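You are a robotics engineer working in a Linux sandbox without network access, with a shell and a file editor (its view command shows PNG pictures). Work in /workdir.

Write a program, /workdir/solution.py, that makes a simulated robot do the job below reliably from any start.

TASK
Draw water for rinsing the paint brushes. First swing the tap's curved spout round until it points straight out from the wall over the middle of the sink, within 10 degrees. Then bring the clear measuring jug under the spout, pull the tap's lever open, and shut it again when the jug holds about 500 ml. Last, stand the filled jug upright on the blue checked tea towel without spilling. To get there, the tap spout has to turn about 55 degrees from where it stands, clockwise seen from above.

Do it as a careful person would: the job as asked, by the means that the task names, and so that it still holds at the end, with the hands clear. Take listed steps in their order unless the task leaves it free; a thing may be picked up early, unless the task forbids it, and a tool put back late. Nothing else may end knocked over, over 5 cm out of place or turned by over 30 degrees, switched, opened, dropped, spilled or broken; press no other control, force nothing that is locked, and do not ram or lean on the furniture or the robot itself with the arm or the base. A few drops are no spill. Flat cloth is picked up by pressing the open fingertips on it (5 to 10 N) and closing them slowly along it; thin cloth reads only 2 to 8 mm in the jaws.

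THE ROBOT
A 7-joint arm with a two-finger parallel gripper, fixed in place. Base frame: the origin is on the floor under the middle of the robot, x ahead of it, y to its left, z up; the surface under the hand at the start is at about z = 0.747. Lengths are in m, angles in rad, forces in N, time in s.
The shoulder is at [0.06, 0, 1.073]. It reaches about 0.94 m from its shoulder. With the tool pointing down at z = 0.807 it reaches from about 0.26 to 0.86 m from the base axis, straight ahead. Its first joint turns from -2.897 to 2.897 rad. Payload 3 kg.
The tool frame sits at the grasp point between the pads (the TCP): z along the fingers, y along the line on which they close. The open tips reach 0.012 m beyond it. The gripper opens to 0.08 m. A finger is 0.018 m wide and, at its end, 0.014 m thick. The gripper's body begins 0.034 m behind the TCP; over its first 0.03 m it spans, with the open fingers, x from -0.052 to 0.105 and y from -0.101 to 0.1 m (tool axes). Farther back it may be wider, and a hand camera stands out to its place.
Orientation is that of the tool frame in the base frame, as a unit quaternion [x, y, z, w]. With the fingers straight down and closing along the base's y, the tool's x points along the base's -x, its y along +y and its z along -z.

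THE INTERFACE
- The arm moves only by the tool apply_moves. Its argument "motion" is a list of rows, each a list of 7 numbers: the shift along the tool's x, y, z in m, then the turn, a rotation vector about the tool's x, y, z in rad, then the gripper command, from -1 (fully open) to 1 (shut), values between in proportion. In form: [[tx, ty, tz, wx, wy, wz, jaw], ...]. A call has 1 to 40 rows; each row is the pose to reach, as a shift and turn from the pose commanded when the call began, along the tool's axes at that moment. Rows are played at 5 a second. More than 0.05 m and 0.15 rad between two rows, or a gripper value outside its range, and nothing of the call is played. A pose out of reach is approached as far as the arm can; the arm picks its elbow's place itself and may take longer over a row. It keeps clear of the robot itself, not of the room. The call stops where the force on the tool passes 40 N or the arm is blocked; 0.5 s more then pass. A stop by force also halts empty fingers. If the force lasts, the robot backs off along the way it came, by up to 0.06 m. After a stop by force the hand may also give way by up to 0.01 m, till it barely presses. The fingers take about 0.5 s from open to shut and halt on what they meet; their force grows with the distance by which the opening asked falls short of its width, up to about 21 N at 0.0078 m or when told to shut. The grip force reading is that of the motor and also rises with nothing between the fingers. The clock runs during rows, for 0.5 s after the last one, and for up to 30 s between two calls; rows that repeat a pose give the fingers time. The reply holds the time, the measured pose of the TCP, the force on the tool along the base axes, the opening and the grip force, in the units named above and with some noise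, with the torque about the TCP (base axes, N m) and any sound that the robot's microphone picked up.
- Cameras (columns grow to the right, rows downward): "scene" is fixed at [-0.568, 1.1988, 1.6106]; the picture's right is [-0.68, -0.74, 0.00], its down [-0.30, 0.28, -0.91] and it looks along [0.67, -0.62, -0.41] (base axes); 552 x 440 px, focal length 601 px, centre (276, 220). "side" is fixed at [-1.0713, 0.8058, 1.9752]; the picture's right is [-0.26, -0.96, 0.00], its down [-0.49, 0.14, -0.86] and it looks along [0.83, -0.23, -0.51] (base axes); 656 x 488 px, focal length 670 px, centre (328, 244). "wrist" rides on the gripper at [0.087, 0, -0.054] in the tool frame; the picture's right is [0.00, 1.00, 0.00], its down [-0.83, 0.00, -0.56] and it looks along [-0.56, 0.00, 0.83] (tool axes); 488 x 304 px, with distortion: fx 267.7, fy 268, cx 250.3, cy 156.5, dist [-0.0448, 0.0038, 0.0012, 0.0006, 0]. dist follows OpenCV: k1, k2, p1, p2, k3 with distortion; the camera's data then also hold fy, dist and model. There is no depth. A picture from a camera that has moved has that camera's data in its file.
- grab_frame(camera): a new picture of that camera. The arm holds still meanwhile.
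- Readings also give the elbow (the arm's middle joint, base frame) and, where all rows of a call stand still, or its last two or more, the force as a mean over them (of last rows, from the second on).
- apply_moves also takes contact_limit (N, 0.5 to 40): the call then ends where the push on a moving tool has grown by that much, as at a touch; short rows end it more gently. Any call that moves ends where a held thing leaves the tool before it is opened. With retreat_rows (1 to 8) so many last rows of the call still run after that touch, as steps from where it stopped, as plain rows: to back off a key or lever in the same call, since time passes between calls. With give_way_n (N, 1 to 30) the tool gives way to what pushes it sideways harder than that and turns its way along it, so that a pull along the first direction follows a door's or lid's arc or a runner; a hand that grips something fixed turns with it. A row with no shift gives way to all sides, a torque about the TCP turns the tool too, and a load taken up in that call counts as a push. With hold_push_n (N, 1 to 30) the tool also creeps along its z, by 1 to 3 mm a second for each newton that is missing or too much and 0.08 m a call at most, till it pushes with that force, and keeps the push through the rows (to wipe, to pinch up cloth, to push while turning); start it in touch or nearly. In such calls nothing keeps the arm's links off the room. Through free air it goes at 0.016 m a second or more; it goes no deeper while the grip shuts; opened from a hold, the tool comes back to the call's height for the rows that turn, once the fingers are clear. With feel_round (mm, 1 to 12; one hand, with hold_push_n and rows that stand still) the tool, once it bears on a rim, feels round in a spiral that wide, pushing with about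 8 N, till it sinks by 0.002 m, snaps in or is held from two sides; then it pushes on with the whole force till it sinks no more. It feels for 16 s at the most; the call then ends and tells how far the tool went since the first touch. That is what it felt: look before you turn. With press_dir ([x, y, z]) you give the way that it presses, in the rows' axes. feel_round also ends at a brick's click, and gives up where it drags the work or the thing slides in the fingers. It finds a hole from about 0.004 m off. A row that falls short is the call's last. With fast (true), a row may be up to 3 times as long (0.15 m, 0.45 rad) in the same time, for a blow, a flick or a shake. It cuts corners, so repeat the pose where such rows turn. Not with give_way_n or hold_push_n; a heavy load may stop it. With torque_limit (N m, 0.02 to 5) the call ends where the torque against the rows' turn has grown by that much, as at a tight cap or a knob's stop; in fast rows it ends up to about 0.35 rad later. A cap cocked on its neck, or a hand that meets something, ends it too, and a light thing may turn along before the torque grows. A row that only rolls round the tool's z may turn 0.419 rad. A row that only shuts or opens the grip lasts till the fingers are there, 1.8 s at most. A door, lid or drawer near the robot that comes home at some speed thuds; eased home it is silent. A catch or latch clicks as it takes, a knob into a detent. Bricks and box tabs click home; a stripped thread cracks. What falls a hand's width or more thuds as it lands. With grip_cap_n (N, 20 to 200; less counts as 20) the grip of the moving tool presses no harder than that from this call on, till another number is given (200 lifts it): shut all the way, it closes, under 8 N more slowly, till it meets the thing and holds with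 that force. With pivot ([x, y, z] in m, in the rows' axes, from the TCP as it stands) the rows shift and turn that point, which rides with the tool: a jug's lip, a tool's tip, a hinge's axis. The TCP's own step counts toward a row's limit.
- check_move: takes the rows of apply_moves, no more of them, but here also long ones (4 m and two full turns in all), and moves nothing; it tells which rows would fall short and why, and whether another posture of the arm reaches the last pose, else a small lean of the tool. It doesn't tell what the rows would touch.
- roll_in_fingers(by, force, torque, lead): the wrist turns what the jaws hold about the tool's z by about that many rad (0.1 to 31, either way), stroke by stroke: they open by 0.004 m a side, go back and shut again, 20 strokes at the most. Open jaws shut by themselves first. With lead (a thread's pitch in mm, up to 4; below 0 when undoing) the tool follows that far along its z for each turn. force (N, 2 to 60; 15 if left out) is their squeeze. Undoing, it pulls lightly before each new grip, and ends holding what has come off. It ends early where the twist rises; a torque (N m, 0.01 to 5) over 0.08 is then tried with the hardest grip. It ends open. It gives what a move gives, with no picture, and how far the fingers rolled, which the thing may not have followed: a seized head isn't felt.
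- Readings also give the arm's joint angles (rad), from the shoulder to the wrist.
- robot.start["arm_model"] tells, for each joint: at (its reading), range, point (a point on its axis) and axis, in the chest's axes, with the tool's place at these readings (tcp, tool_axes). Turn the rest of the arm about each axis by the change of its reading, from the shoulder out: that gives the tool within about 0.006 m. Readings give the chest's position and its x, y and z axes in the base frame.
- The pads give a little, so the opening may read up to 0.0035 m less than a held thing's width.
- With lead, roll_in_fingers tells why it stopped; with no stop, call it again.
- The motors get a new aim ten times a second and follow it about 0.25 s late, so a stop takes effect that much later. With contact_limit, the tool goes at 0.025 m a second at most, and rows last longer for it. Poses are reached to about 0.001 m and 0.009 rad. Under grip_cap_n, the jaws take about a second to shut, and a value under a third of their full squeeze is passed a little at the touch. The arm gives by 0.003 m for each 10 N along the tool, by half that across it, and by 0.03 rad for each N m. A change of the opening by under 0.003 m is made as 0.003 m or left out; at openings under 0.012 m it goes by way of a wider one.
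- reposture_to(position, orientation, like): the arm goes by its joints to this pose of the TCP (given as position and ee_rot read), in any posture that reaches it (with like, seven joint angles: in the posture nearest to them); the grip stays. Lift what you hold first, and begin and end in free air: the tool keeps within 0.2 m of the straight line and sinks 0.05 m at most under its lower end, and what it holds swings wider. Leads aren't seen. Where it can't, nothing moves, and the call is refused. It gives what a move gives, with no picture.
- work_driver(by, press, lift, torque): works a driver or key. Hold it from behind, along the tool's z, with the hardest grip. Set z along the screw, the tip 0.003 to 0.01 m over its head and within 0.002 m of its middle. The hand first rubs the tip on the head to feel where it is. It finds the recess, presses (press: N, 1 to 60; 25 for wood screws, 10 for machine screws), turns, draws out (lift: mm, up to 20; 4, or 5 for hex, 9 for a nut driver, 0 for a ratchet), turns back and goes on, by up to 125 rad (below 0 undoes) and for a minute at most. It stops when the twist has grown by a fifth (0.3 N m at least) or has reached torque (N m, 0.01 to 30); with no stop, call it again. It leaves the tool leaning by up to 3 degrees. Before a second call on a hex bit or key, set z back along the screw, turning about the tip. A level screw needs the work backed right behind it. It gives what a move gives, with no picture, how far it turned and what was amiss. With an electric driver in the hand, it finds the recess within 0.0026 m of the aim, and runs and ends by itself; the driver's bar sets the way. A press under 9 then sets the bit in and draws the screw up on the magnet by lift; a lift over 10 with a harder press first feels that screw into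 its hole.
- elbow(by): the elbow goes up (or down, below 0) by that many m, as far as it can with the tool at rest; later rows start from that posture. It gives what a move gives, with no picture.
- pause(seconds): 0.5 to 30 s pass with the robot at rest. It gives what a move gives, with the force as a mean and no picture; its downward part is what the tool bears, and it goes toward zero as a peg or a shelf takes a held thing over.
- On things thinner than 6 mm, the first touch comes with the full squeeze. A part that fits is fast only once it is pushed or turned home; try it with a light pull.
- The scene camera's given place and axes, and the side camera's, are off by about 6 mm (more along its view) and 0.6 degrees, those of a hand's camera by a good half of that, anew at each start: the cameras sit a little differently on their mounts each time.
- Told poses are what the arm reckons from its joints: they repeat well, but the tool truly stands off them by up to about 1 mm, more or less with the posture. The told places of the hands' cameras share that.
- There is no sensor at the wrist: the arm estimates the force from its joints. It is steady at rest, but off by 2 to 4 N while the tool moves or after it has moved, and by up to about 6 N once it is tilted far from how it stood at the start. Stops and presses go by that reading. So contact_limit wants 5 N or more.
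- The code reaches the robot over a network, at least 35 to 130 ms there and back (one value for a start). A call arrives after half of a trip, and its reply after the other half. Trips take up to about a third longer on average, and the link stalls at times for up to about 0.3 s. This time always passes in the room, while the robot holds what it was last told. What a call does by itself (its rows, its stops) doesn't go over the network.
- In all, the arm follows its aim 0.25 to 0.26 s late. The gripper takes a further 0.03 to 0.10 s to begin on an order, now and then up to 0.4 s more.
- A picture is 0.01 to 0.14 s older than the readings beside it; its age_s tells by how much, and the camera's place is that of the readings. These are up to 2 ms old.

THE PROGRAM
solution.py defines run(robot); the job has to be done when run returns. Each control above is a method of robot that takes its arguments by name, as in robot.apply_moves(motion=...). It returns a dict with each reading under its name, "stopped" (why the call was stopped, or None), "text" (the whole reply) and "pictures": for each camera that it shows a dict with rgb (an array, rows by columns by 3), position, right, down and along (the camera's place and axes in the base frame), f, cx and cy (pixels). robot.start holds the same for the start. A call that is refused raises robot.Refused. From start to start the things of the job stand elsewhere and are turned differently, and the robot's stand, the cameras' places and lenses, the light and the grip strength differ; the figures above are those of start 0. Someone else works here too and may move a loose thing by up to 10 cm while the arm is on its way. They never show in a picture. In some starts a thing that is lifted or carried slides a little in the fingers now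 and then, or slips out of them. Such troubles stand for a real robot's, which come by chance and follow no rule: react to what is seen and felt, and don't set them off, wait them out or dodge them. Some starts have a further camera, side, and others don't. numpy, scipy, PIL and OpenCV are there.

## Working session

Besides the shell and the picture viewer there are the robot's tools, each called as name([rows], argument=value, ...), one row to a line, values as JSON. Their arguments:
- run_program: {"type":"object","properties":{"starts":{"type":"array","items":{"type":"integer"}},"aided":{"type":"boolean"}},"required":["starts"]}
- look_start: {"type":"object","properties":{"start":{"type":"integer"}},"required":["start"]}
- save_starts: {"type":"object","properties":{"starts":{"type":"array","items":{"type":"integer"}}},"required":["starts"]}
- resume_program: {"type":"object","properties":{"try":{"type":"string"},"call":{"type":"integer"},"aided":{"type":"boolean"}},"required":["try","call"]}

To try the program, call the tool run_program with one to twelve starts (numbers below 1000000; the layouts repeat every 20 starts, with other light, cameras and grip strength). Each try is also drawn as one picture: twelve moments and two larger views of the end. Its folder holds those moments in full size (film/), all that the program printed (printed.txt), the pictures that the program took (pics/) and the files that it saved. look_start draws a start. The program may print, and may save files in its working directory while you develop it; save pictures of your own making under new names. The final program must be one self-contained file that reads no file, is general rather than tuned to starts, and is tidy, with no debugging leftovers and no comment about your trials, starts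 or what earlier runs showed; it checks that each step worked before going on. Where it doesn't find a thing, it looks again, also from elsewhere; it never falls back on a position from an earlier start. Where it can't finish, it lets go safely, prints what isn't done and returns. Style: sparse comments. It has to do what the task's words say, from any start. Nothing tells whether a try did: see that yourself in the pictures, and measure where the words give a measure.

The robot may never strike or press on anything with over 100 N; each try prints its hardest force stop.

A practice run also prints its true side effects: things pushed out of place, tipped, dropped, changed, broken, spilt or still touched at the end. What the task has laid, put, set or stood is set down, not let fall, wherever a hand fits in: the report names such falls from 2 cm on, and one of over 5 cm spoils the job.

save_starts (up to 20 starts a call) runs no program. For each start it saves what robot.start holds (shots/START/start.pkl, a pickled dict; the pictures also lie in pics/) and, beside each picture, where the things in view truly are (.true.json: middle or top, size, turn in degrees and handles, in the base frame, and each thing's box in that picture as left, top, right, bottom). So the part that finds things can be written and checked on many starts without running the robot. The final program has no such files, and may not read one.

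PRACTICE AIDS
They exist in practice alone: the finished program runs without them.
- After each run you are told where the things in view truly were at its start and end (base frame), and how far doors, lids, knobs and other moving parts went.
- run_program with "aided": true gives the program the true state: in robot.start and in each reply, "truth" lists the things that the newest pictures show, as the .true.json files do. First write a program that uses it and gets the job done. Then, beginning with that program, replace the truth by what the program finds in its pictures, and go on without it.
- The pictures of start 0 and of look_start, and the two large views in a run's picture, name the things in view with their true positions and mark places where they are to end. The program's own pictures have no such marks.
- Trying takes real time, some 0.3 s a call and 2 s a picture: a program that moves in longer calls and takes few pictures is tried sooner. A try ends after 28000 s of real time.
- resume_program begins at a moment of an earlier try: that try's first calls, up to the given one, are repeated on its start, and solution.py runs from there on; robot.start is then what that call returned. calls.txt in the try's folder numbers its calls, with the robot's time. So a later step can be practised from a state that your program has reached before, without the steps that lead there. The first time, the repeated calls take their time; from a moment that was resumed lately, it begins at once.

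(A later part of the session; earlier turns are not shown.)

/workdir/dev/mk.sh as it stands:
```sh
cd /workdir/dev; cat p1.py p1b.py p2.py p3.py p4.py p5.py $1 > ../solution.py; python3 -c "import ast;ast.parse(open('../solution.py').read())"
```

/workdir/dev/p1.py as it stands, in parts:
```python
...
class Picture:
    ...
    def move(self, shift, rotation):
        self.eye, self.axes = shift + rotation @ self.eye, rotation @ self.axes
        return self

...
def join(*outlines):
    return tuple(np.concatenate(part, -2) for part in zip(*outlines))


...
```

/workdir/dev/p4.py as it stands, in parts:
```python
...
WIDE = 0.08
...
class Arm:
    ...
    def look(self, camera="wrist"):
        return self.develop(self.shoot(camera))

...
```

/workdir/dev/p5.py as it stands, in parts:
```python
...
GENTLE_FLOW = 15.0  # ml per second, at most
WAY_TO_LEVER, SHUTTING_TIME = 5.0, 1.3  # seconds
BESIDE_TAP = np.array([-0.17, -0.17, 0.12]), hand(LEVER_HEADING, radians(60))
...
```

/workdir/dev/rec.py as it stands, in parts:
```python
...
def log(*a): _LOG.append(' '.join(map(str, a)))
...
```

```bash
cd /workdir/runs; sed -n '/settled_volume/,$p' 012_start10/log.txt | grep -v "= find_handle\|= fit_jug" | cut -c1-170 | awk '/watch_level pause/{next} /pic .*watch_level/{next} {print}' | sed -e 's/ towel.*//' -e 's/q\[.*\]//' | sed -n 1,150p | tr '\n' '~' | sed -e 's/~      = find_jug[^~]*, \([0-9.]*\))~      = find_volume/ (\1)/g' | tr '~' '\n'
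```

```text
#52 88.4 settled_volume repos p[-272  -77   22] F[-1  1  1] op79.9 q0.0
#53 90.0 settled_volume pause p[-272  -77   22] F[-1  1  1] op79.9 q0.0
#54   pic 13 fill/settled_volume JUG [-210   91 -170] yaw 123 tilt 0 spout 0.5 lever -0.0
      = find_jug (array([-213.5,   92.2, -170. ]), 0.42)
#55 92.3 go_and_shoot repos p[-413  -77  142] F[ 2 -1  0] op79.9 q-0.0
#56 95.0 go_and_shoot repos p[-297   80   93] F[-1 -2  1] op79.9 q0.1
#57   pic 14 fill/bring_under_spout/bring_jug/locate_jug/view_of/view/go_and_shoot JUG [-210   91 -170] yaw 123 tilt 0 spout 0.5 lever -0.0
      = find_jug (array([-210.1,   93.6, -170. ]), 0.69)
#58 98.1 take_jug repos p[-269   93   13] F[ 0 -1  1] op79.9 q0.1
#59   pic 15 fill/bring_under_spout/bring_jug/take_jug JUG [-210   91 -170] yaw 123 tilt 0 spout 0.5 lever -0.0
      = find_jug (array([-212.7,   92.7, -170. ]), 0.58)
#60 100.0 take_jug apply p[-270   93    2] F[0 0 2] op49.7 q0.1
#61 102.8 take_jug apply p[-270   94  -52] F[0 0 2] op49.7 q0.0
#62 104.6 take_jug apply p[-270   94  -52] F[ 1 -1  3] op2.9 q0.0
#63 105.5 carry apply p[-270   93  -33] F[ 1 -2  0] op2.9 q0.0 JUG [-212   92 -151] yaw 124 tilt 0 spout 0.5 lever -0.0
#64 107.2 carry apply p[-254   -2  -32] F[ 1 -1  1] op2.9 q0.0 JUG [-197   -5 -150] yaw 124 tilt 0 spout 0.5 lever -0.0
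#65 109.5 set_down apply p[-253   -2  -52] F[-1 -3  5] op2.9 q0.0 STOP stopped in row 8: the force on the tool changed by as much as was asked; the commanded pos JUG [-19
#66 111.1 let_go apply p[-253   -2  -52] F[-1 -3  4] op44.6 q0.0 JUG [-196   -4 -170] yaw 124 tilt 0 spout 0.5 lever -0.0
#67 112.5 let_go apply p[-254   -2    3] F[ 2 -1 -2] op44.6 q0.0 JUG [-196   -4 -170] yaw 124 tilt 0 spout 0.5 lever -0.0
#68 113.5 let_go apply p[-254   -2    3] F[ 2 -1 -2] op79.9 q0.0 JUG [-196   -4 -170] yaw 124 tilt 0 spout 0.5 lever -0.0
#69 116.4 go_and_shoot repos p[-313    0   75] F[ 1  0 -2] op79.9 q0.0
#70   pic 16 fill/bring_under_spout/bring_jug/locate_jug/view_of/view/go_and_shoot JUG [-196   -4 -170] yaw 124 tilt 0 spout 0.5 lever -0.0
      = find_jug (array([-200.4,   -1.5, -170. ]), 0.62)
#71 119.6 settled_volume repos p[-273  -77   22] F[-2 -1  2] op79.9 q-0.1
#72 121.2 settled_volume pause p[-273  -77   22] F[-2 -1  2] op79.9 q-0.1
#73   pic 17 fill/settled_volume JUG [-196   -4 -170] yaw 124 tilt 0 spout 0.5 lever -0.0 (0.59) 0
#74 127.3 settled_volume pause p[-273  -77   22] F[-2 -1  2] op79.9 q-0.1
#75   pic 18 fill/settled_volume JUG [-196   -4 -170] yaw 124 tilt 0 spout 0.5 lever -0.0 (0.61) 0
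#76 130.9 work_lever apply p[-34 -96 157] F[-1 -3  2] op40.0  yaw 124 tilt 0 spout 0.5 lever -0.0
#77 133.5 work_lever apply p[  0 -65 138] F[ 1 -4  3] op40.0  yaw 124 tilt 0 spout 0.5 lever -0.0
#78 135.0 work_lever apply p[ -1 -64 138] F[-3 -2  4] op11.5  yaw 124 tilt 0 spout 0.5 lever 0.3
#79 136.8 work_lever apply p[-40 -64 129] F[2 0 4] op11.9  yaw 124 tilt 0 spout 0.5 lever 26.8
#80 138.4 work_lever apply p[-15 -64 137] F[-11   1   1] op11.5  yaw 124 tilt 0 spout 0.5 lever 9.4
#81 140.0 work_lever apply p[-15 -64 137] F[ 0 -3  1] op40.3  yaw 124 tilt 0 spout 0.5 lever 9.4
#82 141.1 work_lever apply p[-42 -90 148] F[ 1 -2  1] op40.3  yaw 124 tilt 0 spout 0.5 lever 9.4
#83 144.1 watch_level apply p[-272  -77   22] F[ 1 -3  1] op79.9 q-0.0 (0.49) 167 (0.53) 185 (0.5) 204 (0.48) 221 (0.5) 237 (0.52) 258 (0.53) 270 (0.51) 292 (0.52) 310 (0.49) 323 (0.53) 341 (0.53) 363 (0.53) 377 (0.51) 393 (0.49) 411
#114 166.2 shut_lever apply p[-39 -76 129] F[-1 -4  2] op0.0  yaw 124 tilt 0 spout 0.5 lever 9.4
#115 167.4 shut_lever pause p[-39 -76 129] F[-1 -4  2] op0.0  yaw 124 tilt 0 spout 0.5 lever 9.4
#116 169.2 shut_lever apply p[-19 -78 132] F[-7 -5  0] op0.0  yaw 124 tilt 0 spout 0.5 lever 3.1
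#117 171.3 shut_lever apply p[-14 -78 133] F[-3 -4  3] op0.0  STOP stopped in row 8: the force on the tool changed by as much a
#118 172.8 shut_lever apply p[-14 -78 133] F[-3 -5  2] op0.0  STOP stopped in row 4: the force on the tool changed by as much 
#119 174.8 shut_lever apply p[-170 -168  121] F[-1 -2  2] op0.0  yaw 124 tilt 0 spout 0.5 lever -0.0 tow
#120 176.8 shut_lever apply p[-273  -77   23] F[ 0 -3  0] op79.9  yaw 124 tilt 0 spout 0.5 lever -0.0 to
#121 177.8 settled_volume repos p[-272  -76   22] F[ 0 -3  1] op79.9 q-0.0
#122 179.4 settled_volume pause p[-272  -76   22] F[ 0 -3  1] op79.9 q-0.0
#123   pic 34 fill/settled_volume JUG [-196   -4 -170] yaw 124 tilt 0 spout 0.5 lever -0.0 (0.51) 518
#124 185.5 settled_volume pause p[-272  -76   22] F[ 0 -3  1] op79.9 q-0.0
#125   pic 35 fill/settled_volume JUG [-196   -4 -170] yaw 124 tilt 0 spout 0.5 lever -0.0 (0.5) 518
#126 187.8 go_and_shoot repos p[-412  -77  142] F[ 1 -3  0] op79.9 q-0.0
#127 190.3 go_and_shoot repos p[-344  256  363] F[ 0 -2  1] op79.9 q0.1
#128   pic 36 bring_to_towel/bring_jug/locate_towel/view/go_and_shoot JUG [-196   -4 -170] yaw 124 tilt 0 spout 0.5
      = find_towel (array([-345. ,  553.8,    4. ]), 0.076)
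#129 191.7 go_and_shoot repos p[-464  255  364] F[ 1 -2  1] op79.9 q-0.0
#130 193.9 go_and_shoot repos p[-314    2   75] F[1 1 1] op79.9 q0.0
#131   pic 37 bring_to_towel/bring_jug/locate_jug/view_of/view/go_and_shoot JUG [-196   -4 -170] yaw 124 tilt 0 spout 0.5 lever -0.0
      = find_jug (array([-197.3,   -1.5, -170. ]), 0.62)
#132 197.3 take_jug repos p[-255   -2   13] F[-1 -1  3] op79.9 q0.0
#133   pic 38 bring_to_towel/bring_jug/take_jug JUG [-196   -4 -170] yaw 124 tilt 0 spout 0.5 lever -0.0
      = find_jug (array([-198.9,   -2.6, -170. ]), 0.59)
#134 199.1 take_jug apply p[-256   -2    2] F[ 0 -1  4] op50.0 q0.0
#135 201.9 take_jug apply p[-256   -2  -53] F[-1 -2  3] op50.0 q0.0
#136 203.8 take_jug apply p[-256   -2  -53] F[ 1 -2  4] op2.9 q0.0
#137 204.8 carry apply p[-256   -2  -33] F[-2 -1 -7] op2.9 q0.0 JUG [-199   -4 -152] yaw 124 tilt 1 spout 0.5 lever -0.0
#138 206.0 carry apply p[-280   30    7] F[ 1 -1 -7] op2.9 q0.1 JUG [-222   28 -111] yaw 124 tilt 0 spout 0.5 lever -0.0
#139 208.2 carry apply p[-309   90  153] F[ 0 -3 -7] op2.9 q0.1 JUG [-252   89   35] yaw 124 tilt 0 spout 0.5 lever -0.0
#140 210.6 carry apply p[-314  251  153] F[ 0 -1 -6] op2.9 q0.3 JUG [-256  249   35] yaw 124 tilt 0 spout 0.5 lever -0.0
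#141 214.0 carry apply p[-381  509  156] F[-1 -1 -5] op2.9 q0.6 JUG [-342  553   39] yaw 174 tilt 0 spout 0.5
#142 217.3 set_down apply p[-381  509  121] F[ 0  1 -3] op2.9 q0.5 STOP stopped in row 13: the force on the tool changed by as much as was asked; the commanded po JUG [-3
#143 218.9 let_go apply p[-381  510  120] F[0 0 2] op45.0 q0.5 JUG [-342  553    3] yaw 175 tilt 0 spout 0.5
#144 220.3 let_go apply p[-381  509  176] F[ 1 -3 -1] op45.0 q0.5 JUG [-342  553    3] yaw 175 tilt 0 spout 0.5
#145 221.3 let_go apply p[-381  509  175] F[ 1 -3 -1] op79.9 q0.5 JUG [-342  553    3] yaw 175 tilt 0 spout 0.5
#146 223.8 go_and_shoot repos p[-344  255  364] F[ 0 -1  1] op79.9 q0.1
#147   pic 39 bring_to_towel/bring_jug/locate_towel/view/go_and_shoot JUG [-342  553    3] yaw 175 tilt 0 spout 0.5
      = find_towel (array([-346.4,  555. ,    4. ]), 0.076)
#148 225.3 go_and_shoot repos p[-398  490  263] F[ 0 -3  1] op79.9 q0.1
#149   pic 40 bring_to_towel/bring_jug/locate_jug/view_of/view/go_and_shoot JUG [-342  553    3] yaw 175 tilt 0 spout 0.5
      = find_jug (array([-343.5,  555.9,    0. ]), 0.4)
#150 228.1 go_and_shoot repos p[-372   -1  409] F[0 1 1] op79.9 q0.0
#151   pic 41 check_all/see_spout/view/go_and_shoot JUG [-342  553    3] yaw 175 tilt 0 spout 0.5
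      = find_swing 0.0
#152 230.7 go_and_shoot repos p[-344  255  364] F[ 0 -1  2] op79.9 q0.0
#153   pic 42 check_all/bring_to_towel/bring_jug/locate_towel/view/go_and_shoot JUG [-342  553    3] yaw 175 tilt 0 spout 0.5
      = find_towel (array([-346.2,  555. ,    4. ]), 0.076)
#154 232.4 go_and_shoot repos p[-398  489  265] F[ 1 -2  0] op79.9 q0.0
#155   pic 43 check_all/bring_to_towel/bring_jug/locate_jug/view_of/view/go_and_shoot JUG [-342  553    3] yaw 175 tilt 0 spout 0.5
      = find_jug (array([-343.1,  554.9,    0. ]), 0.44)
FRAME ERR [ 0.5 -1.5  1.4] 0.17
```

View /workdir/runs/012_start14/film.png

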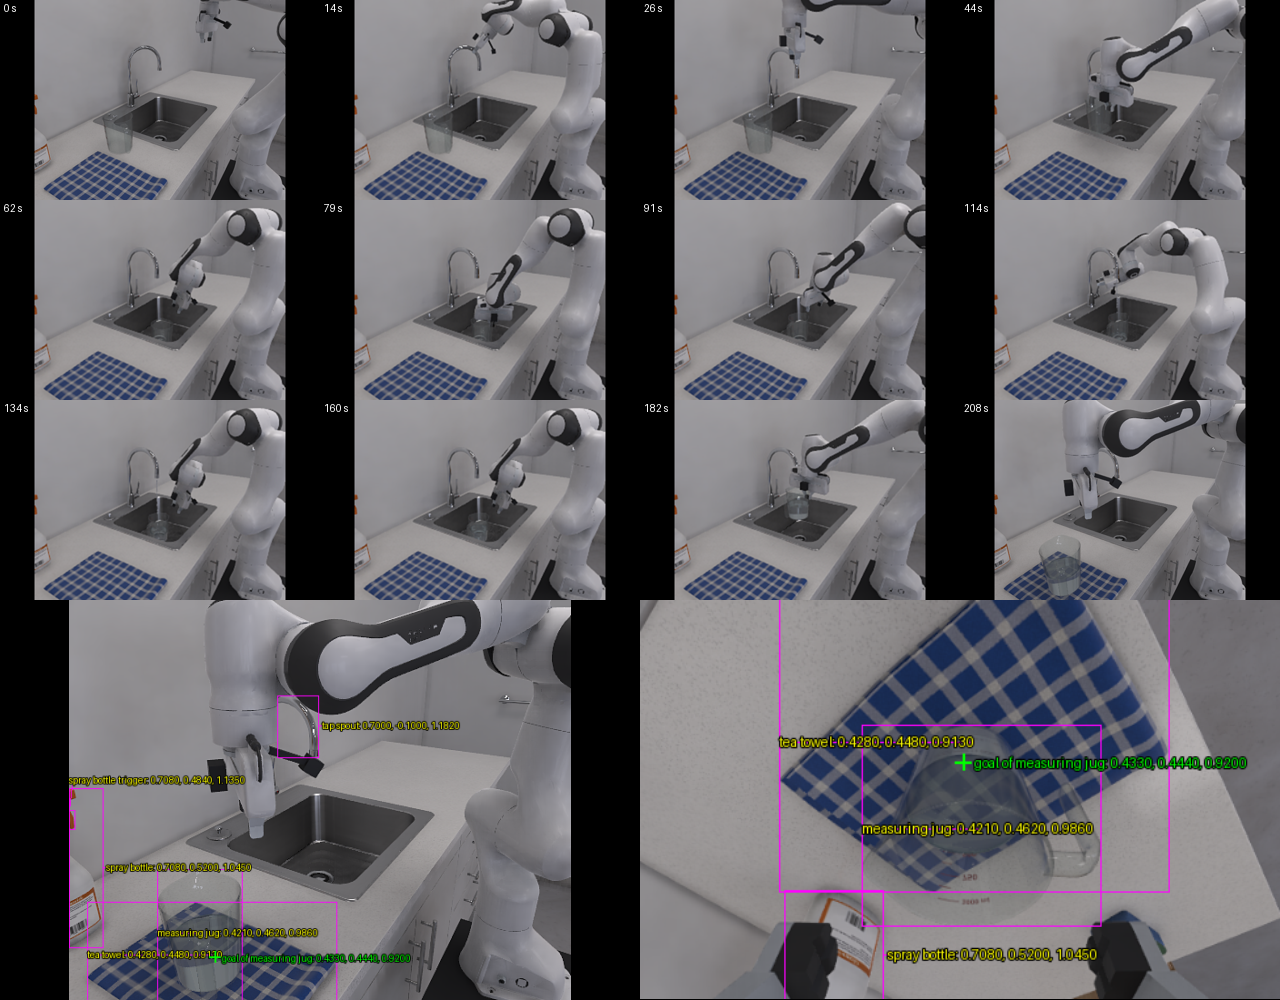

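```bash
cd /workdir/dev; sed -i 's/WAY_TO_LEVER, SHUTTING_TIME = 5.0, 1.3/WAY_TO_LEVER, SHUTTING_TIME = 5.0, 2.4/' p5.py; sh mk.sh rec.py
cat > sm.py <<'E'
import sys,re,glob,numpy as np
for d in sorted(glob.glob('../runs/%03d_start*'%int(sys.argv[1])),key=lambda d:int(d.split('start')[1])):
    L=open(d+'/log.txt').read().split('\n'); last=None; ev=[]; tilt=0; lev=set()
    for l in L:
        m=re.search(r'JUG \[([^\]]*)\] yaw (\S+) tilt (\S+)',l)
        if m:
            p=np.array(m[1].split(),float); tilt=max(tilt,float(m[3]))
            if last is not None and np.linalg.norm(p-last)>12 and not re.search('carry|set_down',l): ev.append('MOVED@%s(%s)%s'%(l.split()[0],(l.split()[3] if ' pic ' in l else l.split()[2]).split('/')[-1],(p-last).astype(int)))
            last=p
        if 'STOP' in l and not re.search('set_down|shut_lever',l): ev.append('STOP@'+' '.join(l.split()[:3])+l[l.index('STOP')+4:][:70])
        if 'TXT' in l or 'REFUSED' in l: ev.append(l.split()[0]+l[l.index('TXT' if 'TXT' in l else 'REFUSED'):][:90])
    T='\n'.join(L)
    mj=[float(x) for x in re.findall(r'= find_jug .*, ([-0-9.]+)\)',T)]
    print(d[8:],'grips',len(re.findall(r'let_go apply.*op79|let_go apply.*op80',T)),'tilt',tilt,'minmatch',sorted(mj)[:2],'vol',re.findall(r'find_volume (\d+)',T)[-2:],L[-2],*ev,sep=' ')
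E
```

```text
(no output)
```

run_program(starts=[15,16,17,18,19,20,21,22,23,24,25,26], aided=true)

```text
start 15: the program ran to its end; ended at 177 s after 123 calls; force stops 0; side effects: none; picture: runs/013_start15/film.png
truly, at the start (base frame, m): tap spout middle [0.634, 0.473, 1.182], turned to 55.0 degrees (shut 0.0, open 60.0); measuring jug middle [0.287, 0.733, 0.982], turned -92.0 degrees; tea towel middle [-0.014, 0.69, 0.913], its own corners [[0.184, 0.728, 0.911], [0.18, 0.73, 0.913], [0.176, 0.724, 0.914], [0.172, 0.721, 0.916]], 26% lying open
truly, at the end (base frame, m): tap spout middle [0.566, 0.495, 1.182], turned to 0.1 degrees (shut 0.0, open 60.0); measuring jug middle [-0.005, 0.691, 0.986], turned -33.0 degrees; tea towel middle [-0.014, 0.69, 0.913], its own corners [[0.184, 0.728, 0.911], [0.18, 0.73, 0.913], [0.176, 0.724, 0.914], [0.172, 0.721, 0.916]], 26% lying open; spray bottle trigger middle [0.159, 0.913, 1.135], turned to -0.0 degrees (shut 0.0, open 20.0); spray bottle middle [0.133, 0.939, 1.045], turned 135.0 degrees
truly, parts that move: tap spout turns from 0 (shut) to 60 (open) degrees: 55 at the start, 0.1 to 55 on the way, 0.1 at the end; tap lever turns from 0 (shut) to 40 (open) degrees: -0 at the start, -0 to 27.2 on the way, -0 at the end; spray bottle trigger turns from 0 (shut) to 20 (open) degrees: -0 at the start, -0 to -0 on the way, -0 at the end
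Done: the jug stands on the towel with 505 ml, the spout is -0 degrees off.

start 16: the program ran to its end; ended at 180 s after 122 calls; force stops 0; side effects: none; picture: runs/013_start16/film.png
truly, at the start (base frame, m): tap spout middle [0.74, 0.438, 1.182], turned to 55.0 degrees (shut 0.0, open 60.0); measuring jug middle [0.35, 0.75, 0.982], turned 105.0 degrees; tea towel middle [0.092, 0.655, 0.913], its own corners [[0.29, 0.692, 0.911], [0.286, 0.694, 0.913], [0.282, 0.689, 0.914], [0.278, 0.686, 0.916]], 26% lying open
truly, at the end (base frame, m): tap spout middle [0.672, 0.459, 1.182], turned to 0.2 degrees (shut 0.0, open 60.0); measuring jug middle [0.078, 0.672, 0.986], turned 142.0 degrees; tea towel middle [0.092, 0.655, 0.913], its own corners [[0.29, 0.692, 0.911], [0.286, 0.694, 0.913], [0.282, 0.689, 0.914], [0.278, 0.686, 0.916]], 26% lying open; spray bottle trigger middle [0.265, 0.878, 1.135], turned to -0.0 degrees (shut 0.0, open 20.0); spray bottle middle [0.239, 0.904, 1.045], turned 135.0 degrees
truly, parts that move: tap spout turns from 0 (shut) to 60 (open) degrees: 55 at the start, 0.2 to 55 on the way, 0.2 at the end; tap lever turns from 0 (shut) to 40 (open) degrees: -0 at the start, -0 to 27 on the way, -0 at the end; spray bottle trigger turns from 0 (shut) to 20 (open) degrees: -0 at the start, -0 to -0 on the way, -0 at the end
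Done: the jug stands on the towel with 498 ml, the spout is -0 degrees off.

start 17: the program ran to its end; ended at 179 s after 124 calls; force stops 0; side effects: none; picture: runs/013_start17/film.png
truly, at the start (base frame, m): tap spout middle [0.733, -0.114, 1.182], turned to 55.0 degrees (shut 0.0, open 60.0); measuring jug middle [0.747, 0.371, 0.982], turned -127.0 degrees; tea towel middle [0.428, 0.498, 0.913], its own corners [[0.595, 0.384, 0.911], [0.593, 0.389, 0.913], [0.586, 0.388, 0.914], [0.582, 0.388, 0.916]], 26% lying open
truly, at the end (base frame, m): tap spout middle [0.7, -0.051, 1.182], turned to 0.7 degrees (shut 0.0, open 60.0); measuring jug middle [0.434, 0.488, 0.986], turned -79.0 degrees; tea towel middle [0.428, 0.498, 0.913], its own corners [[0.595, 0.384, 0.911], [0.593, 0.389, 0.913], [0.586, 0.388, 0.914], [0.582, 0.388, 0.916]], 26% lying open; spray bottle trigger middle [0.708, 0.533, 1.135], turned to -0.0 degrees (shut 0.0, open 20.0); spray bottle middle [0.708, 0.57, 1.045], turned 90.0 degrees
truly, parts that move: tap spout turns from 0 (shut) to 60 (open) degrees: 55 at the start, 0.7 to 55 on the way, 0.7 at the end; tap lever turns from 0 (shut) to 40 (open) degrees: -0 at the start, -0 to 27 on the way, -0 at the end; spray bottle trigger turns from 0 (shut) to 20 (open) degrees: -0 at the start, -0 to -0 on the way, -0 at the end
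Done: the jug stands on the towel with 500 ml, the spout is 0 degrees off.

start 18: the program ran to its end; ended at 178 s after 125 calls; force stops 0; side effects: none; picture: runs/013_start18/film.png
truly, at the start (base frame, m): tap spout middle [0.67, 0.438, 1.182], turned to 55.0 degrees (shut 0.0, open 60.0); measuring jug middle [0.258, 0.74, 0.982], turned -38.0 degrees; tea towel middle [0.021, 0.655, 0.913], its own corners [[0.22, 0.692, 0.911], [0.215, 0.694, 0.913], [0.211, 0.689, 0.914], [0.208, 0.686, 0.916]], 26% lying open
truly, at the end (base frame, m): tap spout middle [0.601, 0.459, 1.182], turned to 0.2 degrees (shut 0.0, open 60.0); measuring jug middle [0.035, 0.66, 0.986], turned -14.0 degrees; tea towel middle [0.021, 0.655, 0.913], its own corners [[0.22, 0.692, 0.911], [0.215, 0.694, 0.913], [0.211, 0.689, 0.914], [0.208, 0.686, 0.916]], 26% lying open; spray bottle trigger middle [0.194, 0.878, 1.135], turned to -0.0 degrees (shut 0.0, open 20.0); spray bottle middle [0.168, 0.904, 1.045], turned 135.0 degrees
truly, parts that move: tap spout turns from 0 (shut) to 60 (open) degrees: 55 at the start, 0.2 to 55 on the way, 0.2 at the end; tap lever turns from 0 (shut) to 40 (open) degrees: -0 at the start, -0 to 26.8 on the way, -0 at the end; spray bottle trigger turns from 0 (shut) to 20 (open) degrees: -0 at the start, -0 to -0 on the way, -0 at the end
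Done: the jug stands on the towel with 494 ml, the spout is 0 degrees off.

start 19: the program ran to its end; ended at 182 s after 128 calls; force stops 0; side effects: none; picture: runs/013_start19/film.png
truly, at the start (base frame, m): tap spout middle [0.67, 0.438, 1.182], turned to 55.0 degrees (shut 0.0, open 60.0); measuring jug middle [0.372, 0.743, 0.982], turned 126.0 degrees; tea towel middle [0.021, 0.655, 0.913], its own corners [[0.22, 0.692, 0.911], [0.215, 0.694, 0.913], [0.211, 0.689, 0.914], [0.208, 0.686, 0.916]], 26% lying open
truly, at the end (base frame, m): tap spout middle [0.601, 0.459, 1.182], turned to 0.3 degrees (shut 0.0, open 60.0); measuring jug middle [0.009, 0.668, 0.986], turned 150.0 degrees; tea towel middle [0.021, 0.655, 0.913], its own corners [[0.22, 0.692, 0.911], [0.215, 0.694, 0.913], [0.211, 0.689, 0.914], [0.208, 0.686, 0.916]], 26% lying open; spray bottle trigger middle [0.194, 0.878, 1.135], turned to -0.0 degrees (shut 0.0, open 20.0); spray bottle middle [0.168, 0.904, 1.045], turned 135.0 degrees
truly, parts that move: tap spout turns from 0 (shut) to 60 (open) degrees: 55 at the start, 0.3 to 55 on the way, 0.3 at the end; tap lever turns from 0 (shut) to 40 (open) degrees: -0 at the start, -0 to 27.5 on the way, -0 at the end; spray bottle trigger turns from 0 (shut) to 20 (open) degrees: -0 at the start, -0 to -0 on the way, -0 at the end
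Done: the jug stands on the towel with 494 ml, the spout is 0 degrees off.

start 20: the program ran to its end; ended at 177 s after 122 calls; force stops 0; side effects: none; picture: runs/013_start20/film.png
truly, at the start (base frame, m): tap spout middle [0.67, 0.438, 1.182], turned to 55.0 degrees (shut 0.0, open 60.0); measuring jug middle [0.344, 0.711, 0.982], turned 119.0 degrees; tea towel middle [0.021, 0.655, 0.913], its own corners [[0.22, 0.692, 0.911], [0.215, 0.694, 0.913], [0.211, 0.689, 0.914], [0.208, 0.686, 0.916]], 26% lying open
truly, at the end (base frame, m): tap spout middle [0.601, 0.459, 1.182], turned to 0.4 degrees (shut 0.0, open 60.0); measuring jug middle [0.006, 0.668, 0.986], turned 149.0 degrees; tea towel middle [0.021, 0.655, 0.913], its own corners [[0.22, 0.692, 0.911], [0.215, 0.694, 0.913], [0.211, 0.689, 0.914], [0.208, 0.686, 0.916]], 26% lying open; spray bottle trigger middle [0.194, 0.878, 1.135], turned to -0.0 degrees (shut 0.0, open 20.0); spray bottle middle [0.168, 0.904, 1.045], turned 135.0 degrees
truly, parts that move: tap spout turns from 0 (shut) to 60 (open) degrees: 55 at the start, 0.4 to 55 on the way, 0.4 at the end; tap lever turns from 0 (shut) to 40 (open) degrees: -0 at the start, -0 to 27.5 on the way, -0 at the end; spray bottle trigger turns from 0 (shut) to 20 (open) degrees: -0 at the start, -0 to -0 on the way, -0 at the end
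Done: the jug stands on the towel with 500 ml, the spout is 0 degrees off.

start 21: the program ran to its end; ended at 179 s after 115 calls; force stops 0; side effects: none; picture: runs/013_start21/film.png
truly, at the start (base frame, m): tap spout middle [0.67, 0.438, 1.182], turned to 55.0 degrees (shut 0.0, open 60.0); measuring jug middle [0.125, 0.546, 0.982], turned 139.0 degrees; tea towel middle [0.021, 0.655, 0.913], its own corners [[0.22, 0.692, 0.911], [0.215, 0.694, 0.913], [0.211, 0.689, 0.914], [0.208, 0.686, 0.916]], 26% lying open
truly, at the end (base frame, m): tap spout middle [0.601, 0.46, 1.182], turned to 0.0 degrees (shut 0.0, open 60.0); measuring jug middle [0.009, 0.667, 0.986], turned 151.0 degrees; tea towel middle [0.021, 0.655, 0.913], its own corners [[0.22, 0.692, 0.911], [0.215, 0.694, 0.913], [0.211, 0.689, 0.914], [0.208, 0.686, 0.916]], 26% lying open; spray bottle trigger middle [0.194, 0.878, 1.135], turned to -0.0 degrees (shut 0.0, open 20.0); spray bottle middle [0.168, 0.904, 1.045], turned 135.0 degrees
truly, parts that move: tap spout turns from 0 (shut) to 60 (open) degrees: 55 at the start, 0 to 55 on the way, 0 at the end; tap lever turns from 0 (shut) to 40 (open) degrees: -0 at the start, -0 to 27.5 on the way, -0 at the end; spray bottle trigger turns from 0 (shut) to 20 (open) degrees: -0 at the start, -0 to -0 on the way, -0 at the end
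Done: the jug stands on the towel with 505 ml, the spout is 0 degrees off.

start 22: the program ran to its end; ended at 175 s after 120 calls; force stops 0; side effects: none; picture: runs/013_start22/film.png
truly, at the start (base frame, m): tap spout middle [0.67, 0.438, 1.182], turned to 55.0 degrees (shut 0.0, open 60.0); measuring jug middle [0.315, 0.687, 0.982], turned -167.0 degrees; tea towel middle [0.021, 0.655, 0.913], its own corners [[0.22, 0.692, 0.911], [0.215, 0.694, 0.913], [0.211, 0.689, 0.914], [0.208, 0.686, 0.916]], 26% lying open
truly, at the end (base frame, m): tap spout middle [0.601, 0.46, 1.182], turned to -0.2 degrees (shut 0.0, open 60.0); measuring jug middle [0.01, 0.652, 0.986], turned -142.0 degrees; tea towel middle [0.021, 0.655, 0.913], its own corners [[0.22, 0.692, 0.911], [0.215, 0.694, 0.913], [0.211, 0.689, 0.914], [0.208, 0.686, 0.916]], 26% lying open; spray bottle trigger middle [0.194, 0.878, 1.135], turned to -0.0 degrees (shut 0.0, open 20.0); spray bottle middle [0.168, 0.904, 1.045], turned 135.0 degrees
truly, parts that move: tap spout turns from 0 (shut) to 60 (open) degrees: 55 at the start, -0.2 to 55 on the way, -0.2 at the end; tap lever turns from 0 (shut) to 40 (open) degrees: -0 at the start, -0 to 27.9 on the way, -0 at the end; spray bottle trigger turns from 0 (shut) to 20 (open) degrees: -0 at the start, -0 to -0 on the way, -0 at the end
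Done: the jug stands on the towel with 496 ml, the spout is 0 degrees off.

start 23: the program ran to its end; ended at 180 s after 119 calls; force stops 0; side effects: none; picture: runs/013_start23/film.png
truly, at the start (base frame, m): tap spout middle [0.634, 0.473, 1.182], turned to 55.0 degrees (shut 0.0, open 60.0); measuring jug middle [0.133, 0.537, 0.982], turned 28.0 degrees; tea towel middle [-0.014, 0.69, 0.913], its own corners [[0.184, 0.728, 0.911], [0.18, 0.73, 0.913], [0.176, 0.724, 0.914], [0.172, 0.721, 0.916]], 26% lying open
truly, at the end (base frame, m): tap spout middle [0.566, 0.495, 1.182], turned to 0.3 degrees (shut 0.0, open 60.0); measuring jug middle [-0.004, 0.707, 0.986], turned 40.0 degrees; tea towel middle [-0.014, 0.69, 0.913], its own corners [[0.184, 0.728, 0.911], [0.18, 0.73, 0.913], [0.176, 0.724, 0.914], [0.172, 0.721, 0.916]], 26% lying open; spray bottle trigger middle [0.159, 0.913, 1.135], turned to -0.0 degrees (shut 0.0, open 20.0); spray bottle middle [0.133, 0.939, 1.045], turned 135.0 degrees
truly, parts that move: tap spout turns from 0 (shut) to 60 (open) degrees: 55 at the start, 0.3 to 55 on the way, 0.3 at the end; tap lever turns from 0 (shut) to 40 (open) degrees: -0 at the start, -0 to 26.9 on the way, -0 at the end; spray bottle trigger turns from 0 (shut) to 20 (open) degrees: -0 at the start, -0 to -0 on the way, -0 at the end
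Done: the jug stands on the towel with 482 ml, the spout is 0 degrees off.

start 24: the program ran to its end; ended at 174 s after 125 calls; force stops 0; side effects: none; picture: runs/013_start24/film.png
truly, at the start (base frame, m): tap spout middle [0.705, 0.403, 1.182], turned to 55.0 degrees (shut 0.0, open 60.0); measuring jug middle [0.345, 0.654, 0.982], turned 138.0 degrees; tea towel middle [0.056, 0.62, 0.913], its own corners [[0.255, 0.657, 0.911], [0.25, 0.659, 0.913], [0.247, 0.654, 0.914], [0.243, 0.65, 0.916]], 26% lying open
truly, at the end (base frame, m): tap spout middle [0.637, 0.424, 1.182], turned to 0.4 degrees (shut 0.0, open 60.0); measuring jug middle [0.041, 0.629, 0.986], turned 165.0 degrees; tea towel middle [0.056, 0.62, 0.913], its own corners [[0.255, 0.657, 0.911], [0.25, 0.659, 0.913], [0.247, 0.654, 0.914], [0.243, 0.65, 0.916]], 26% lying open; spray bottle trigger middle [0.23, 0.842, 1.135], turned to -0.0 degrees (shut 0.0, open 20.0); spray bottle middle [0.204, 0.868, 1.045], turned 135.0 degrees
truly, parts that move: tap spout turns from 0 (shut) to 60 (open) degrees: 55 at the start, 0.3 to 55 on the way, 0.4 at the end; tap lever turns from 0 (shut) to 40 (open) degrees: -0 at the start, -0 to 26.4 on the way, -0 at the end; spray bottle trigger turns from 0 (shut) to 20 (open) degrees: -0 at the start, -0 to -0 on the way, -0 at the end
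Done: the jug stands on the towel with 498 ml, the spout is -0 degrees off.

start 25: the program ran to its end; ended at 180 s after 116 calls; force stops 0; side effects: none; picture: runs/013_start25/film.png
truly, at the start (base frame, m): tap spout middle [0.67, 0.438, 1.182], turned to 55.0 degrees (shut 0.0, open 60.0); measuring jug middle [0.347, 0.73, 0.982], turned 59.0 degrees; tea towel middle [0.021, 0.655, 0.913], its own corners [[0.22, 0.692, 0.911], [0.215, 0.694, 0.913], [0.211, 0.689, 0.914], [0.208, 0.686, 0.916]], 26% lying open
truly, at the end (base frame, m): tap spout middle [0.601, 0.46, 1.182], turned to 0.1 degrees (shut 0.0, open 60.0); measuring jug middle [0.029, 0.671, 0.986], turned 49.0 degrees; tea towel middle [0.021, 0.655, 0.913], its own corners [[0.22, 0.692, 0.911], [0.215, 0.694, 0.913], [0.211, 0.689, 0.914], [0.208, 0.686, 0.916]], 26% lying open; spray bottle trigger middle [0.194, 0.878, 1.135], turned to -0.0 degrees (shut 0.0, open 20.0); spray bottle middle [0.168, 0.904, 1.045], turned 135.0 degrees
truly, parts that move: tap spout turns from 0 (shut) to 60 (open) degrees: 55 at the start, 0.1 to 55 on the way, 0.1 at the end; tap lever turns from 0 (shut) to 40 (open) degrees: -0 at the start, -0 to 28.2 on the way, -0 at the end; spray bottle trigger turns from 0 (shut) to 20 (open) degrees: -0 at the start, -0 to -0 on the way, -0 at the end
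Done: the jug stands on the towel with 505 ml, the spout is 0 degrees off.

start 26: the program ran to its end; ended at 184 s after 120 calls; force stops 0; side effects: none; picture: runs/013_start26/film.png
truly, at the start (base frame, m): tap spout middle [0.705, 0.403, 1.182], turned to 55.0 degrees (shut 0.0, open 60.0); measuring jug middle [0.225, 0.508, 0.982], turned -62.0 degrees; tea towel middle [0.056, 0.62, 0.913], its own corners [[0.255, 0.657, 0.911], [0.25, 0.659, 0.913], [0.247, 0.654, 0.914], [0.243, 0.65, 0.916]], 26% lying open
truly, at the end (base frame, m): tap spout middle [0.637, 0.424, 1.182], turned to 0.4 degrees (shut 0.0, open 60.0); measuring jug middle [0.066, 0.616, 0.986], turned -45.0 degrees; tea towel middle [0.056, 0.62, 0.913], its own corners [[0.255, 0.657, 0.911], [0.25, 0.659, 0.913], [0.246, 0.654, 0.914], [0.243, 0.65, 0.916]], 26% lying open; spray bottle trigger middle [0.23, 0.842, 1.135], turned to -0.0 degrees (shut 0.0, open 20.0); spray bottle middle [0.204, 0.868, 1.045], turned 135.0 degrees
truly, parts that move: tap spout turns from 0 (shut) to 60 (open) degrees: 55 at the start, 0.4 to 55 on the way, 0.4 at the end; tap lever turns from 0 (shut) to 40 (open) degrees: -0 at the start, -0 to 26.9 on the way, -0 at the end; spray bottle trigger turns from 0 (shut) to 20 (open) degrees: -0 at the start, -0 to -0 on the way, -0 at the end
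Done: the jug stands on the towel with 500 ml, the spout is 0 degrees off.
```

```bash
cd /workdir/dev; python3 sm.py 12; python3 sm.py 13
```

```text
012_start3 grips 2 tilt 1.0 minmatch [0.31, 0.35] vol ['511', '516'] FRAME ERR [ 0.4 -0.5  1.2] 0.05
012_start6 grips 2 tilt 1.0 minmatch [0.33, 0.37] vol ['516', '516'] FRAME ERR [ 1.2 -0.6  0.9] -0.03
012_start10 grips 4 tilt 2.0 minmatch [0.34, 0.36] vol ['518', '518'] FRAME ERR [ 0.5 -1.5  1.4] 0.17 MOVED@#54(settled_volume)[-14  96   0]
012_start14 grips 3 tilt 1.0 minmatch [0.33, 0.38] vol ['523', '520'] FRAME ERR [-0.6 -1.3  1.5] 0.04 MOVED@#41(settled_volume)[-58  59   0]
013_start15 grips 2 tilt 1.0 minmatch [0.37, 0.37] vol ['502', '505'] FRAME ERR [ 0.6 -0.6  1.1] 0.32
013_start16 grips 2 tilt 3.0 minmatch [0.38, 0.41] vol ['509', '498'] FRAME ERR [-0.4 -3.4  1.8] 0.32
013_start17 grips 2 tilt 1.0 minmatch [0.28, 0.35] vol ['498', '500'] FRAME ERR [-0.5  0.3  1.1] -0.21
013_start18 grips 2 tilt 2.0 minmatch [0.34, 0.38] vol ['496', '494'] FRAME ERR [ 1.1 -0.9  1.5] 0.02
013_start19 grips 2 tilt 1.0 minmatch [0.38, 0.38] vol ['494', '494'] FRAME ERR [ 0.7 -0.1  0.5] -0.12 MOVED@#24(take_jug)[-5 75  0]
013_start20 grips 2 tilt 1.0 minmatch [0.42, 0.44] vol ['500', '500'] FRAME ERR [ 0.2 -0.7  1.7] 0.03
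013_start21 grips 2 tilt 1.0 minmatch [0.36, 0.38] vol ['507', '505'] FRAME ERR [ 0.2 -0.3  0.5] 0.03
013_start22 grips 2 tilt 1.0 minmatch [0.41, 0.42] vol ['498', '496'] FRAME ERR [-1.2  0.1 -0.3] -0.08
013_start23 grips 2 tilt 6.0 minmatch [0.33, 0.34] vol ['488', '482'] FRAME ERR [ 1.  -0.6  1.9] 0.03
013_start24 grips 2 tilt 1.0 minmatch [0.37, 0.39] vol ['496', '498'] FRAME ERR [ 1.  -0.2  2.3] -0.02
013_start25 grips 2 tilt 2.0 minmatch [0.28, 0.36] vol ['511', '505'] FRAME ERR [-0.8  0.8  0.6] -0.13
013_start26 grips 2 tilt 1.0 minmatch [0.29, 0.32] vol ['502', '500'] FRAME ERR [-0.2 -0.8  1.4] 0.08
```

```bash
cd /workdir/runs; for s in 23 16; do grep -E "(carry|set_down|let_go) apply" 013_start$s/log.txt | sed -e 's/ spout.*//' -e 's/STOP.*pos/STOP/' | cut -c1-130; echo; done
```

```text
#28 46.4 carry apply p[-414  304  156] F[3 1 1] op4.3 q0.0 JUG [-368  343   27] yaw -18 tilt 6
#29 49.2 carry apply p[-314  250  153] F[ 0 -1 -1] op2.7 q0.0 JUG [-259  252   27] yaw -56 tilt 0
#30 51.6 carry apply p[-309   90  154] F[ 0  0 -2] op2.7 q-0.1 JUG [-254   92   27] yaw -56 tilt 0
#31 53.8 carry apply p[-280   30    8] F[-1  1 -1] op2.7 q-0.2 JUG [-225   31 -118] yaw -56 tilt 0
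#32 55.0 carry apply p[-254   -2  -32] F[-1  0 -1] op2.7 q-0.3 JUG [-199    0 -158] yaw -56 tilt 0
#33 56.9 set_down apply p[-254   -2  -44] F[-2  0  1] op2.7 q-0.3 STOP JUG [-199    0 -170] yaw -56 tilt 0
#34 58.1 set_down apply p[-254   -2  -44] F[-2  0  2] op2.7 q-0.2 STOP JUG [-199    0 -170] yaw -56 tilt 0
#35 59.5 set_down apply p[-254   -2  -44] F[-2 -1  2] op2.7 q-0.2 STOP JUG [-199    0 -170] yaw -56 tilt 0
#36 61.0 let_go apply p[-254   -2  -44] F[ 0 -1  1] op45.2 q-0.2 JUG [-199    0 -170] yaw -56 tilt 0
#37 62.5 let_go apply p[-255   -2   10] F[ 0  0 -1] op45.2 q-0.3 JUG [-199    0 -170] yaw -56 tilt 0
#38 63.5 let_go apply p[-254   -2   11] F[ 0 -1 -1] op80.0 q-0.3 JUG [-199    0 -170] yaw -56 tilt 0
#101 151.3 carry apply p[-255   -4  -33] F[-1 -2 -7] op2.7 q0.0 JUG [-201   -1 -152] yaw -56 tilt 1
#102 152.5 carry apply p[-279   30    7] F[ 0  0 -5] op2.7 q0.1 JUG [-224   34 -110] yaw -56 tilt 0
#103 154.7 carry apply p[-309   90  153] F[ 1  0 -7] op2.7 q0.1 JUG [-254   93   36] yaw -56 tilt 0
#104 157.1 carry apply p[-314  250  153] F[-1  0 -7] op2.7 q0.3 JUG [-259  254   35] yaw -56 tilt 0
#105 160.5 carry apply p[-382  510  156] F[ 0 -2 -4] op2.7 q0.5 JUG [-350  554   38] yaw -5 tilt 0
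#106 163.9 set_down apply p[-381  510  121] F[-1 -1 -4] op2.7 q0.5 STOP stopped in row 14: the force on the tool changed by as muc
#107 165.5 let_go apply p[-382  510  120] F[0 0 0] op44.9 q0.5 JUG [-348  554    3] yaw -5 tilt 0
#108 166.9 let_go apply p[-381  510  176] F[ 0 -3 -2] op44.9 q0.5 JUG [-348  554    3] yaw -5 tilt 0
#109 167.9 let_go apply p[-381  510  176] F[ 0 -3 -2] op80.0 q0.5 JUG [-348  554    3] yaw -5 tilt 0

#28 47.0 carry apply p[-162  408  149] F[ 0  1 -2] op4.2 q0.1 JUG [-109  419   33] yaw 62 tilt 1
#29 48.1 carry apply p[-186  408  153] F[ 1  0 -2] op4.2 q0.1 JUG [-133  419   37] yaw 62 tilt 0
#30 50.8 carry apply p[-315  249  152] F[ 0  1 -2] op3.9 q0.0 JUG [-260  246   30] yaw 52 tilt 3
#31 53.2 carry apply p[-309   90  152] F[ 0  1 -1] op3.9 q-0.1 JUG [-255   86   31] yaw 52 tilt 3
#32 55.4 carry apply p[-279   30    8] F[ 0  0 -1] op3.9 q-0.2 JUG [-225   27 -114] yaw 52 tilt 3
#33 56.5 carry apply p[-255    0  -32] F[ 0  0 -1] op3.9 q-0.2 JUG [-200   -4 -154] yaw 52 tilt 3
#34 58.8 set_down apply p[-255    0  -52] F[ 0  1 -1] op3.9 q-0.2 STOP JUG [-200   -4 -173] yaw 52 tilt 3
#35 60.4 let_go apply p[-255    0  -51] F[0 1 0] op44.5 q-0.2 JUG [-200   -7 -170] yaw 50 tilt 0
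#36 61.8 let_go apply p[-255    0    3] F[0 1 0] op44.5 q-0.2 JUG [-200   -7 -170] yaw 50 tilt 0
#37 62.7 let_go apply p[-255    0    3] F[0 1 0] op79.5 q-0.2 JUG [-200   -7 -170] yaw 50 tilt 0
#102 150.2 carry apply p[-255   -5  -33] F[ 1  1 -8] op4.2 q0.1 JUG [-202   -7 -154] yaw 51 tilt 1
#103 151.6 carry apply p[-279   31    7] F[ 0  0 -6] op4.2 q0.1 JUG [-226   29 -113] yaw 51 tilt 1
#104 153.7 carry apply p[-310   90  153] F[ 0  0 -7] op4.2 q0.1 JUG [-256   89   32] yaw 51 tilt 1
#105 156.1 carry apply p[-314  250  153] F[-1  0 -6] op4.2 q0.3 JUG [-259  249   32] yaw 51 tilt 1
#106 159.5 carry apply p[-388  517  157] F[-1  1 -6] op3.4 q0.6 JUG [-346  553   33] yaw 97 tilt 1
#107 162.6 set_down apply p[-388  517  125] F[ 0  1 -5] op3.4 q0.5 STOP stopped in row 13: the force on the tool changed by as muc
#108 163.8 set_down apply p[-389  517  124] F[ 0  0 -4] op3.4 q0.5 STOP JUG [-346  553    2] yaw 97 tilt 1
#109 165.2 set_down apply p[-388  516  124] F[ 0  0 -2] op3.4 q0.5 STOP JUG [-346  553    3] yaw 97 tilt 0
#110 166.8 let_go apply p[-388  517  124] F[0 0 0] op45.1 q0.5 JUG [-346  553    3] yaw 97 tilt 0
#111 168.2 let_go apply p[-389  517  178] F[0 1 0] op45.1 q0.5 JUG [-346  553    3] yaw 97 tilt 0
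#112 169.1 let_go apply p[-388  517  178] F[0 1 0] op80.1 q0.5 JUG [-346  553    3] yaw 97 tilt 0
```

```bash
cd /workdir/dev; cat > inj1.py <<'E'

# fault injection: under-fill, then a lost jug during flow
_J2 = Job
class Job(_J2):
    n = 0
    def watch_level(s):
        s.n += 1
        if s.n == 1:
            s.arm.move(BESIDE_TAP, s.watch, jaw=WIDE); s.arm.look(); return 0.0
        return super().watch_level() - 4.5
E
sh mk.sh "rec.py inj1.py"
```

```text
(no output)
```

run_program(starts=[27,28], aided=true)

```text
start 27: the program ran to its end; ended at 239 s after 142 calls; force stops 0; side effects: none; picture: runs/014_start27/film.png
truly, at the start (base frame, m): tap spout middle [0.733, -0.214, 1.182], turned to 55.0 degrees (shut 0.0, open 60.0); measuring jug middle [0.505, 0.232, 0.982], turned 107.0 degrees; tea towel middle [0.428, 0.398, 0.913], its own corners [[0.595, 0.284, 0.911], [0.593, 0.289, 0.913], [0.586, 0.288, 0.914], [0.582, 0.288, 0.916]], 26% lying open; spray bottle trigger middle [0.708, 0.433, 1.135], turned to -0.0 degrees (shut 0.0, open 20.0)
truly, at the end (base frame, m): tap spout middle [0.7, -0.151, 1.182], turned to 0.5 degrees (shut 0.0, open 60.0); measuring jug middle [0.423, 0.415, 0.986], turned 126.0 degrees; tea towel middle [0.428, 0.398, 0.913], its own corners [[0.595, 0.284, 0.911], [0.593, 0.289, 0.913], [0.586, 0.288, 0.914], [0.582, 0.288, 0.916]], 26% lying open; spray bottle trigger middle [0.708, 0.433, 1.135], turned to -0.0 degrees (shut 0.0, open 20.0); spray bottle middle [0.708, 0.47, 1.045], turned 90.0 degrees
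truly, parts that move: tap spout turns from 0 (shut) to 60 (open) degrees: 55 at the start, 0.4 to 55 on the way, 0.5 at the end; spray bottle trigger turns from 0 (shut) to 20 (open) degrees: -0 at the start, -0 to -0 on the way, -0 at the end; tap lever turns from 0 (shut) to 40 (open) degrees: -0 at the start, -0 to 26.8 on the way, -0 at the end
Done: the jug stands on the towel with 511 ml, the spout is 0 degrees off.

start 28: the program ran to its end; ended at 224 s after 136 calls; force stops 0; side effects: none; picture: runs/014_start28/film.png
truly, at the start (base frame, m): tap spout middle [0.67, 0.509, 1.182], turned to 55.0 degrees (shut 0.0, open 60.0); measuring jug middle [0.389, 0.814, 0.982], turned -12.0 degrees; tea towel middle [0.021, 0.726, 0.913], its own corners [[0.22, 0.763, 0.911], [0.215, 0.765, 0.913], [0.211, 0.76, 0.914], [0.208, 0.756, 0.916]], 26% lying open
truly, at the end (base frame, m): tap spout middle [0.601, 0.53, 1.182], turned to 0.3 degrees (shut 0.0, open 60.0); measuring jug middle [0.035, 0.735, 0.986], turned 14.0 degrees; tea towel middle [0.021, 0.726, 0.913], its own corners [[0.22, 0.763, 0.911], [0.215, 0.765, 0.913], [0.211, 0.76, 0.914], [0.208, 0.756, 0.916]], 26% lying open; spray bottle trigger middle [0.194, 0.948, 1.135], turned to -0.0 degrees (shut 0.0, open 20.0); spray bottle middle [0.168, 0.974, 1.045], turned 135.0 degrees
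truly, parts that move: tap spout turns from 0 (shut) to 60 (open) degrees: 55 at the start, 0.3 to 55.1 on the way, 0.3 at the end; tap lever turns from 0 (shut) to 40 (open) degrees: -0 at the start, -0 to 27.3 on the way, -0 at the end; spray bottle trigger turns from 0 (shut) to 20 (open) degrees: -0 at the start, -0 to -0 on the way, -0 at the end
Done: the jug stands on the towel with 532 ml, the spout is 0 degrees off.
```

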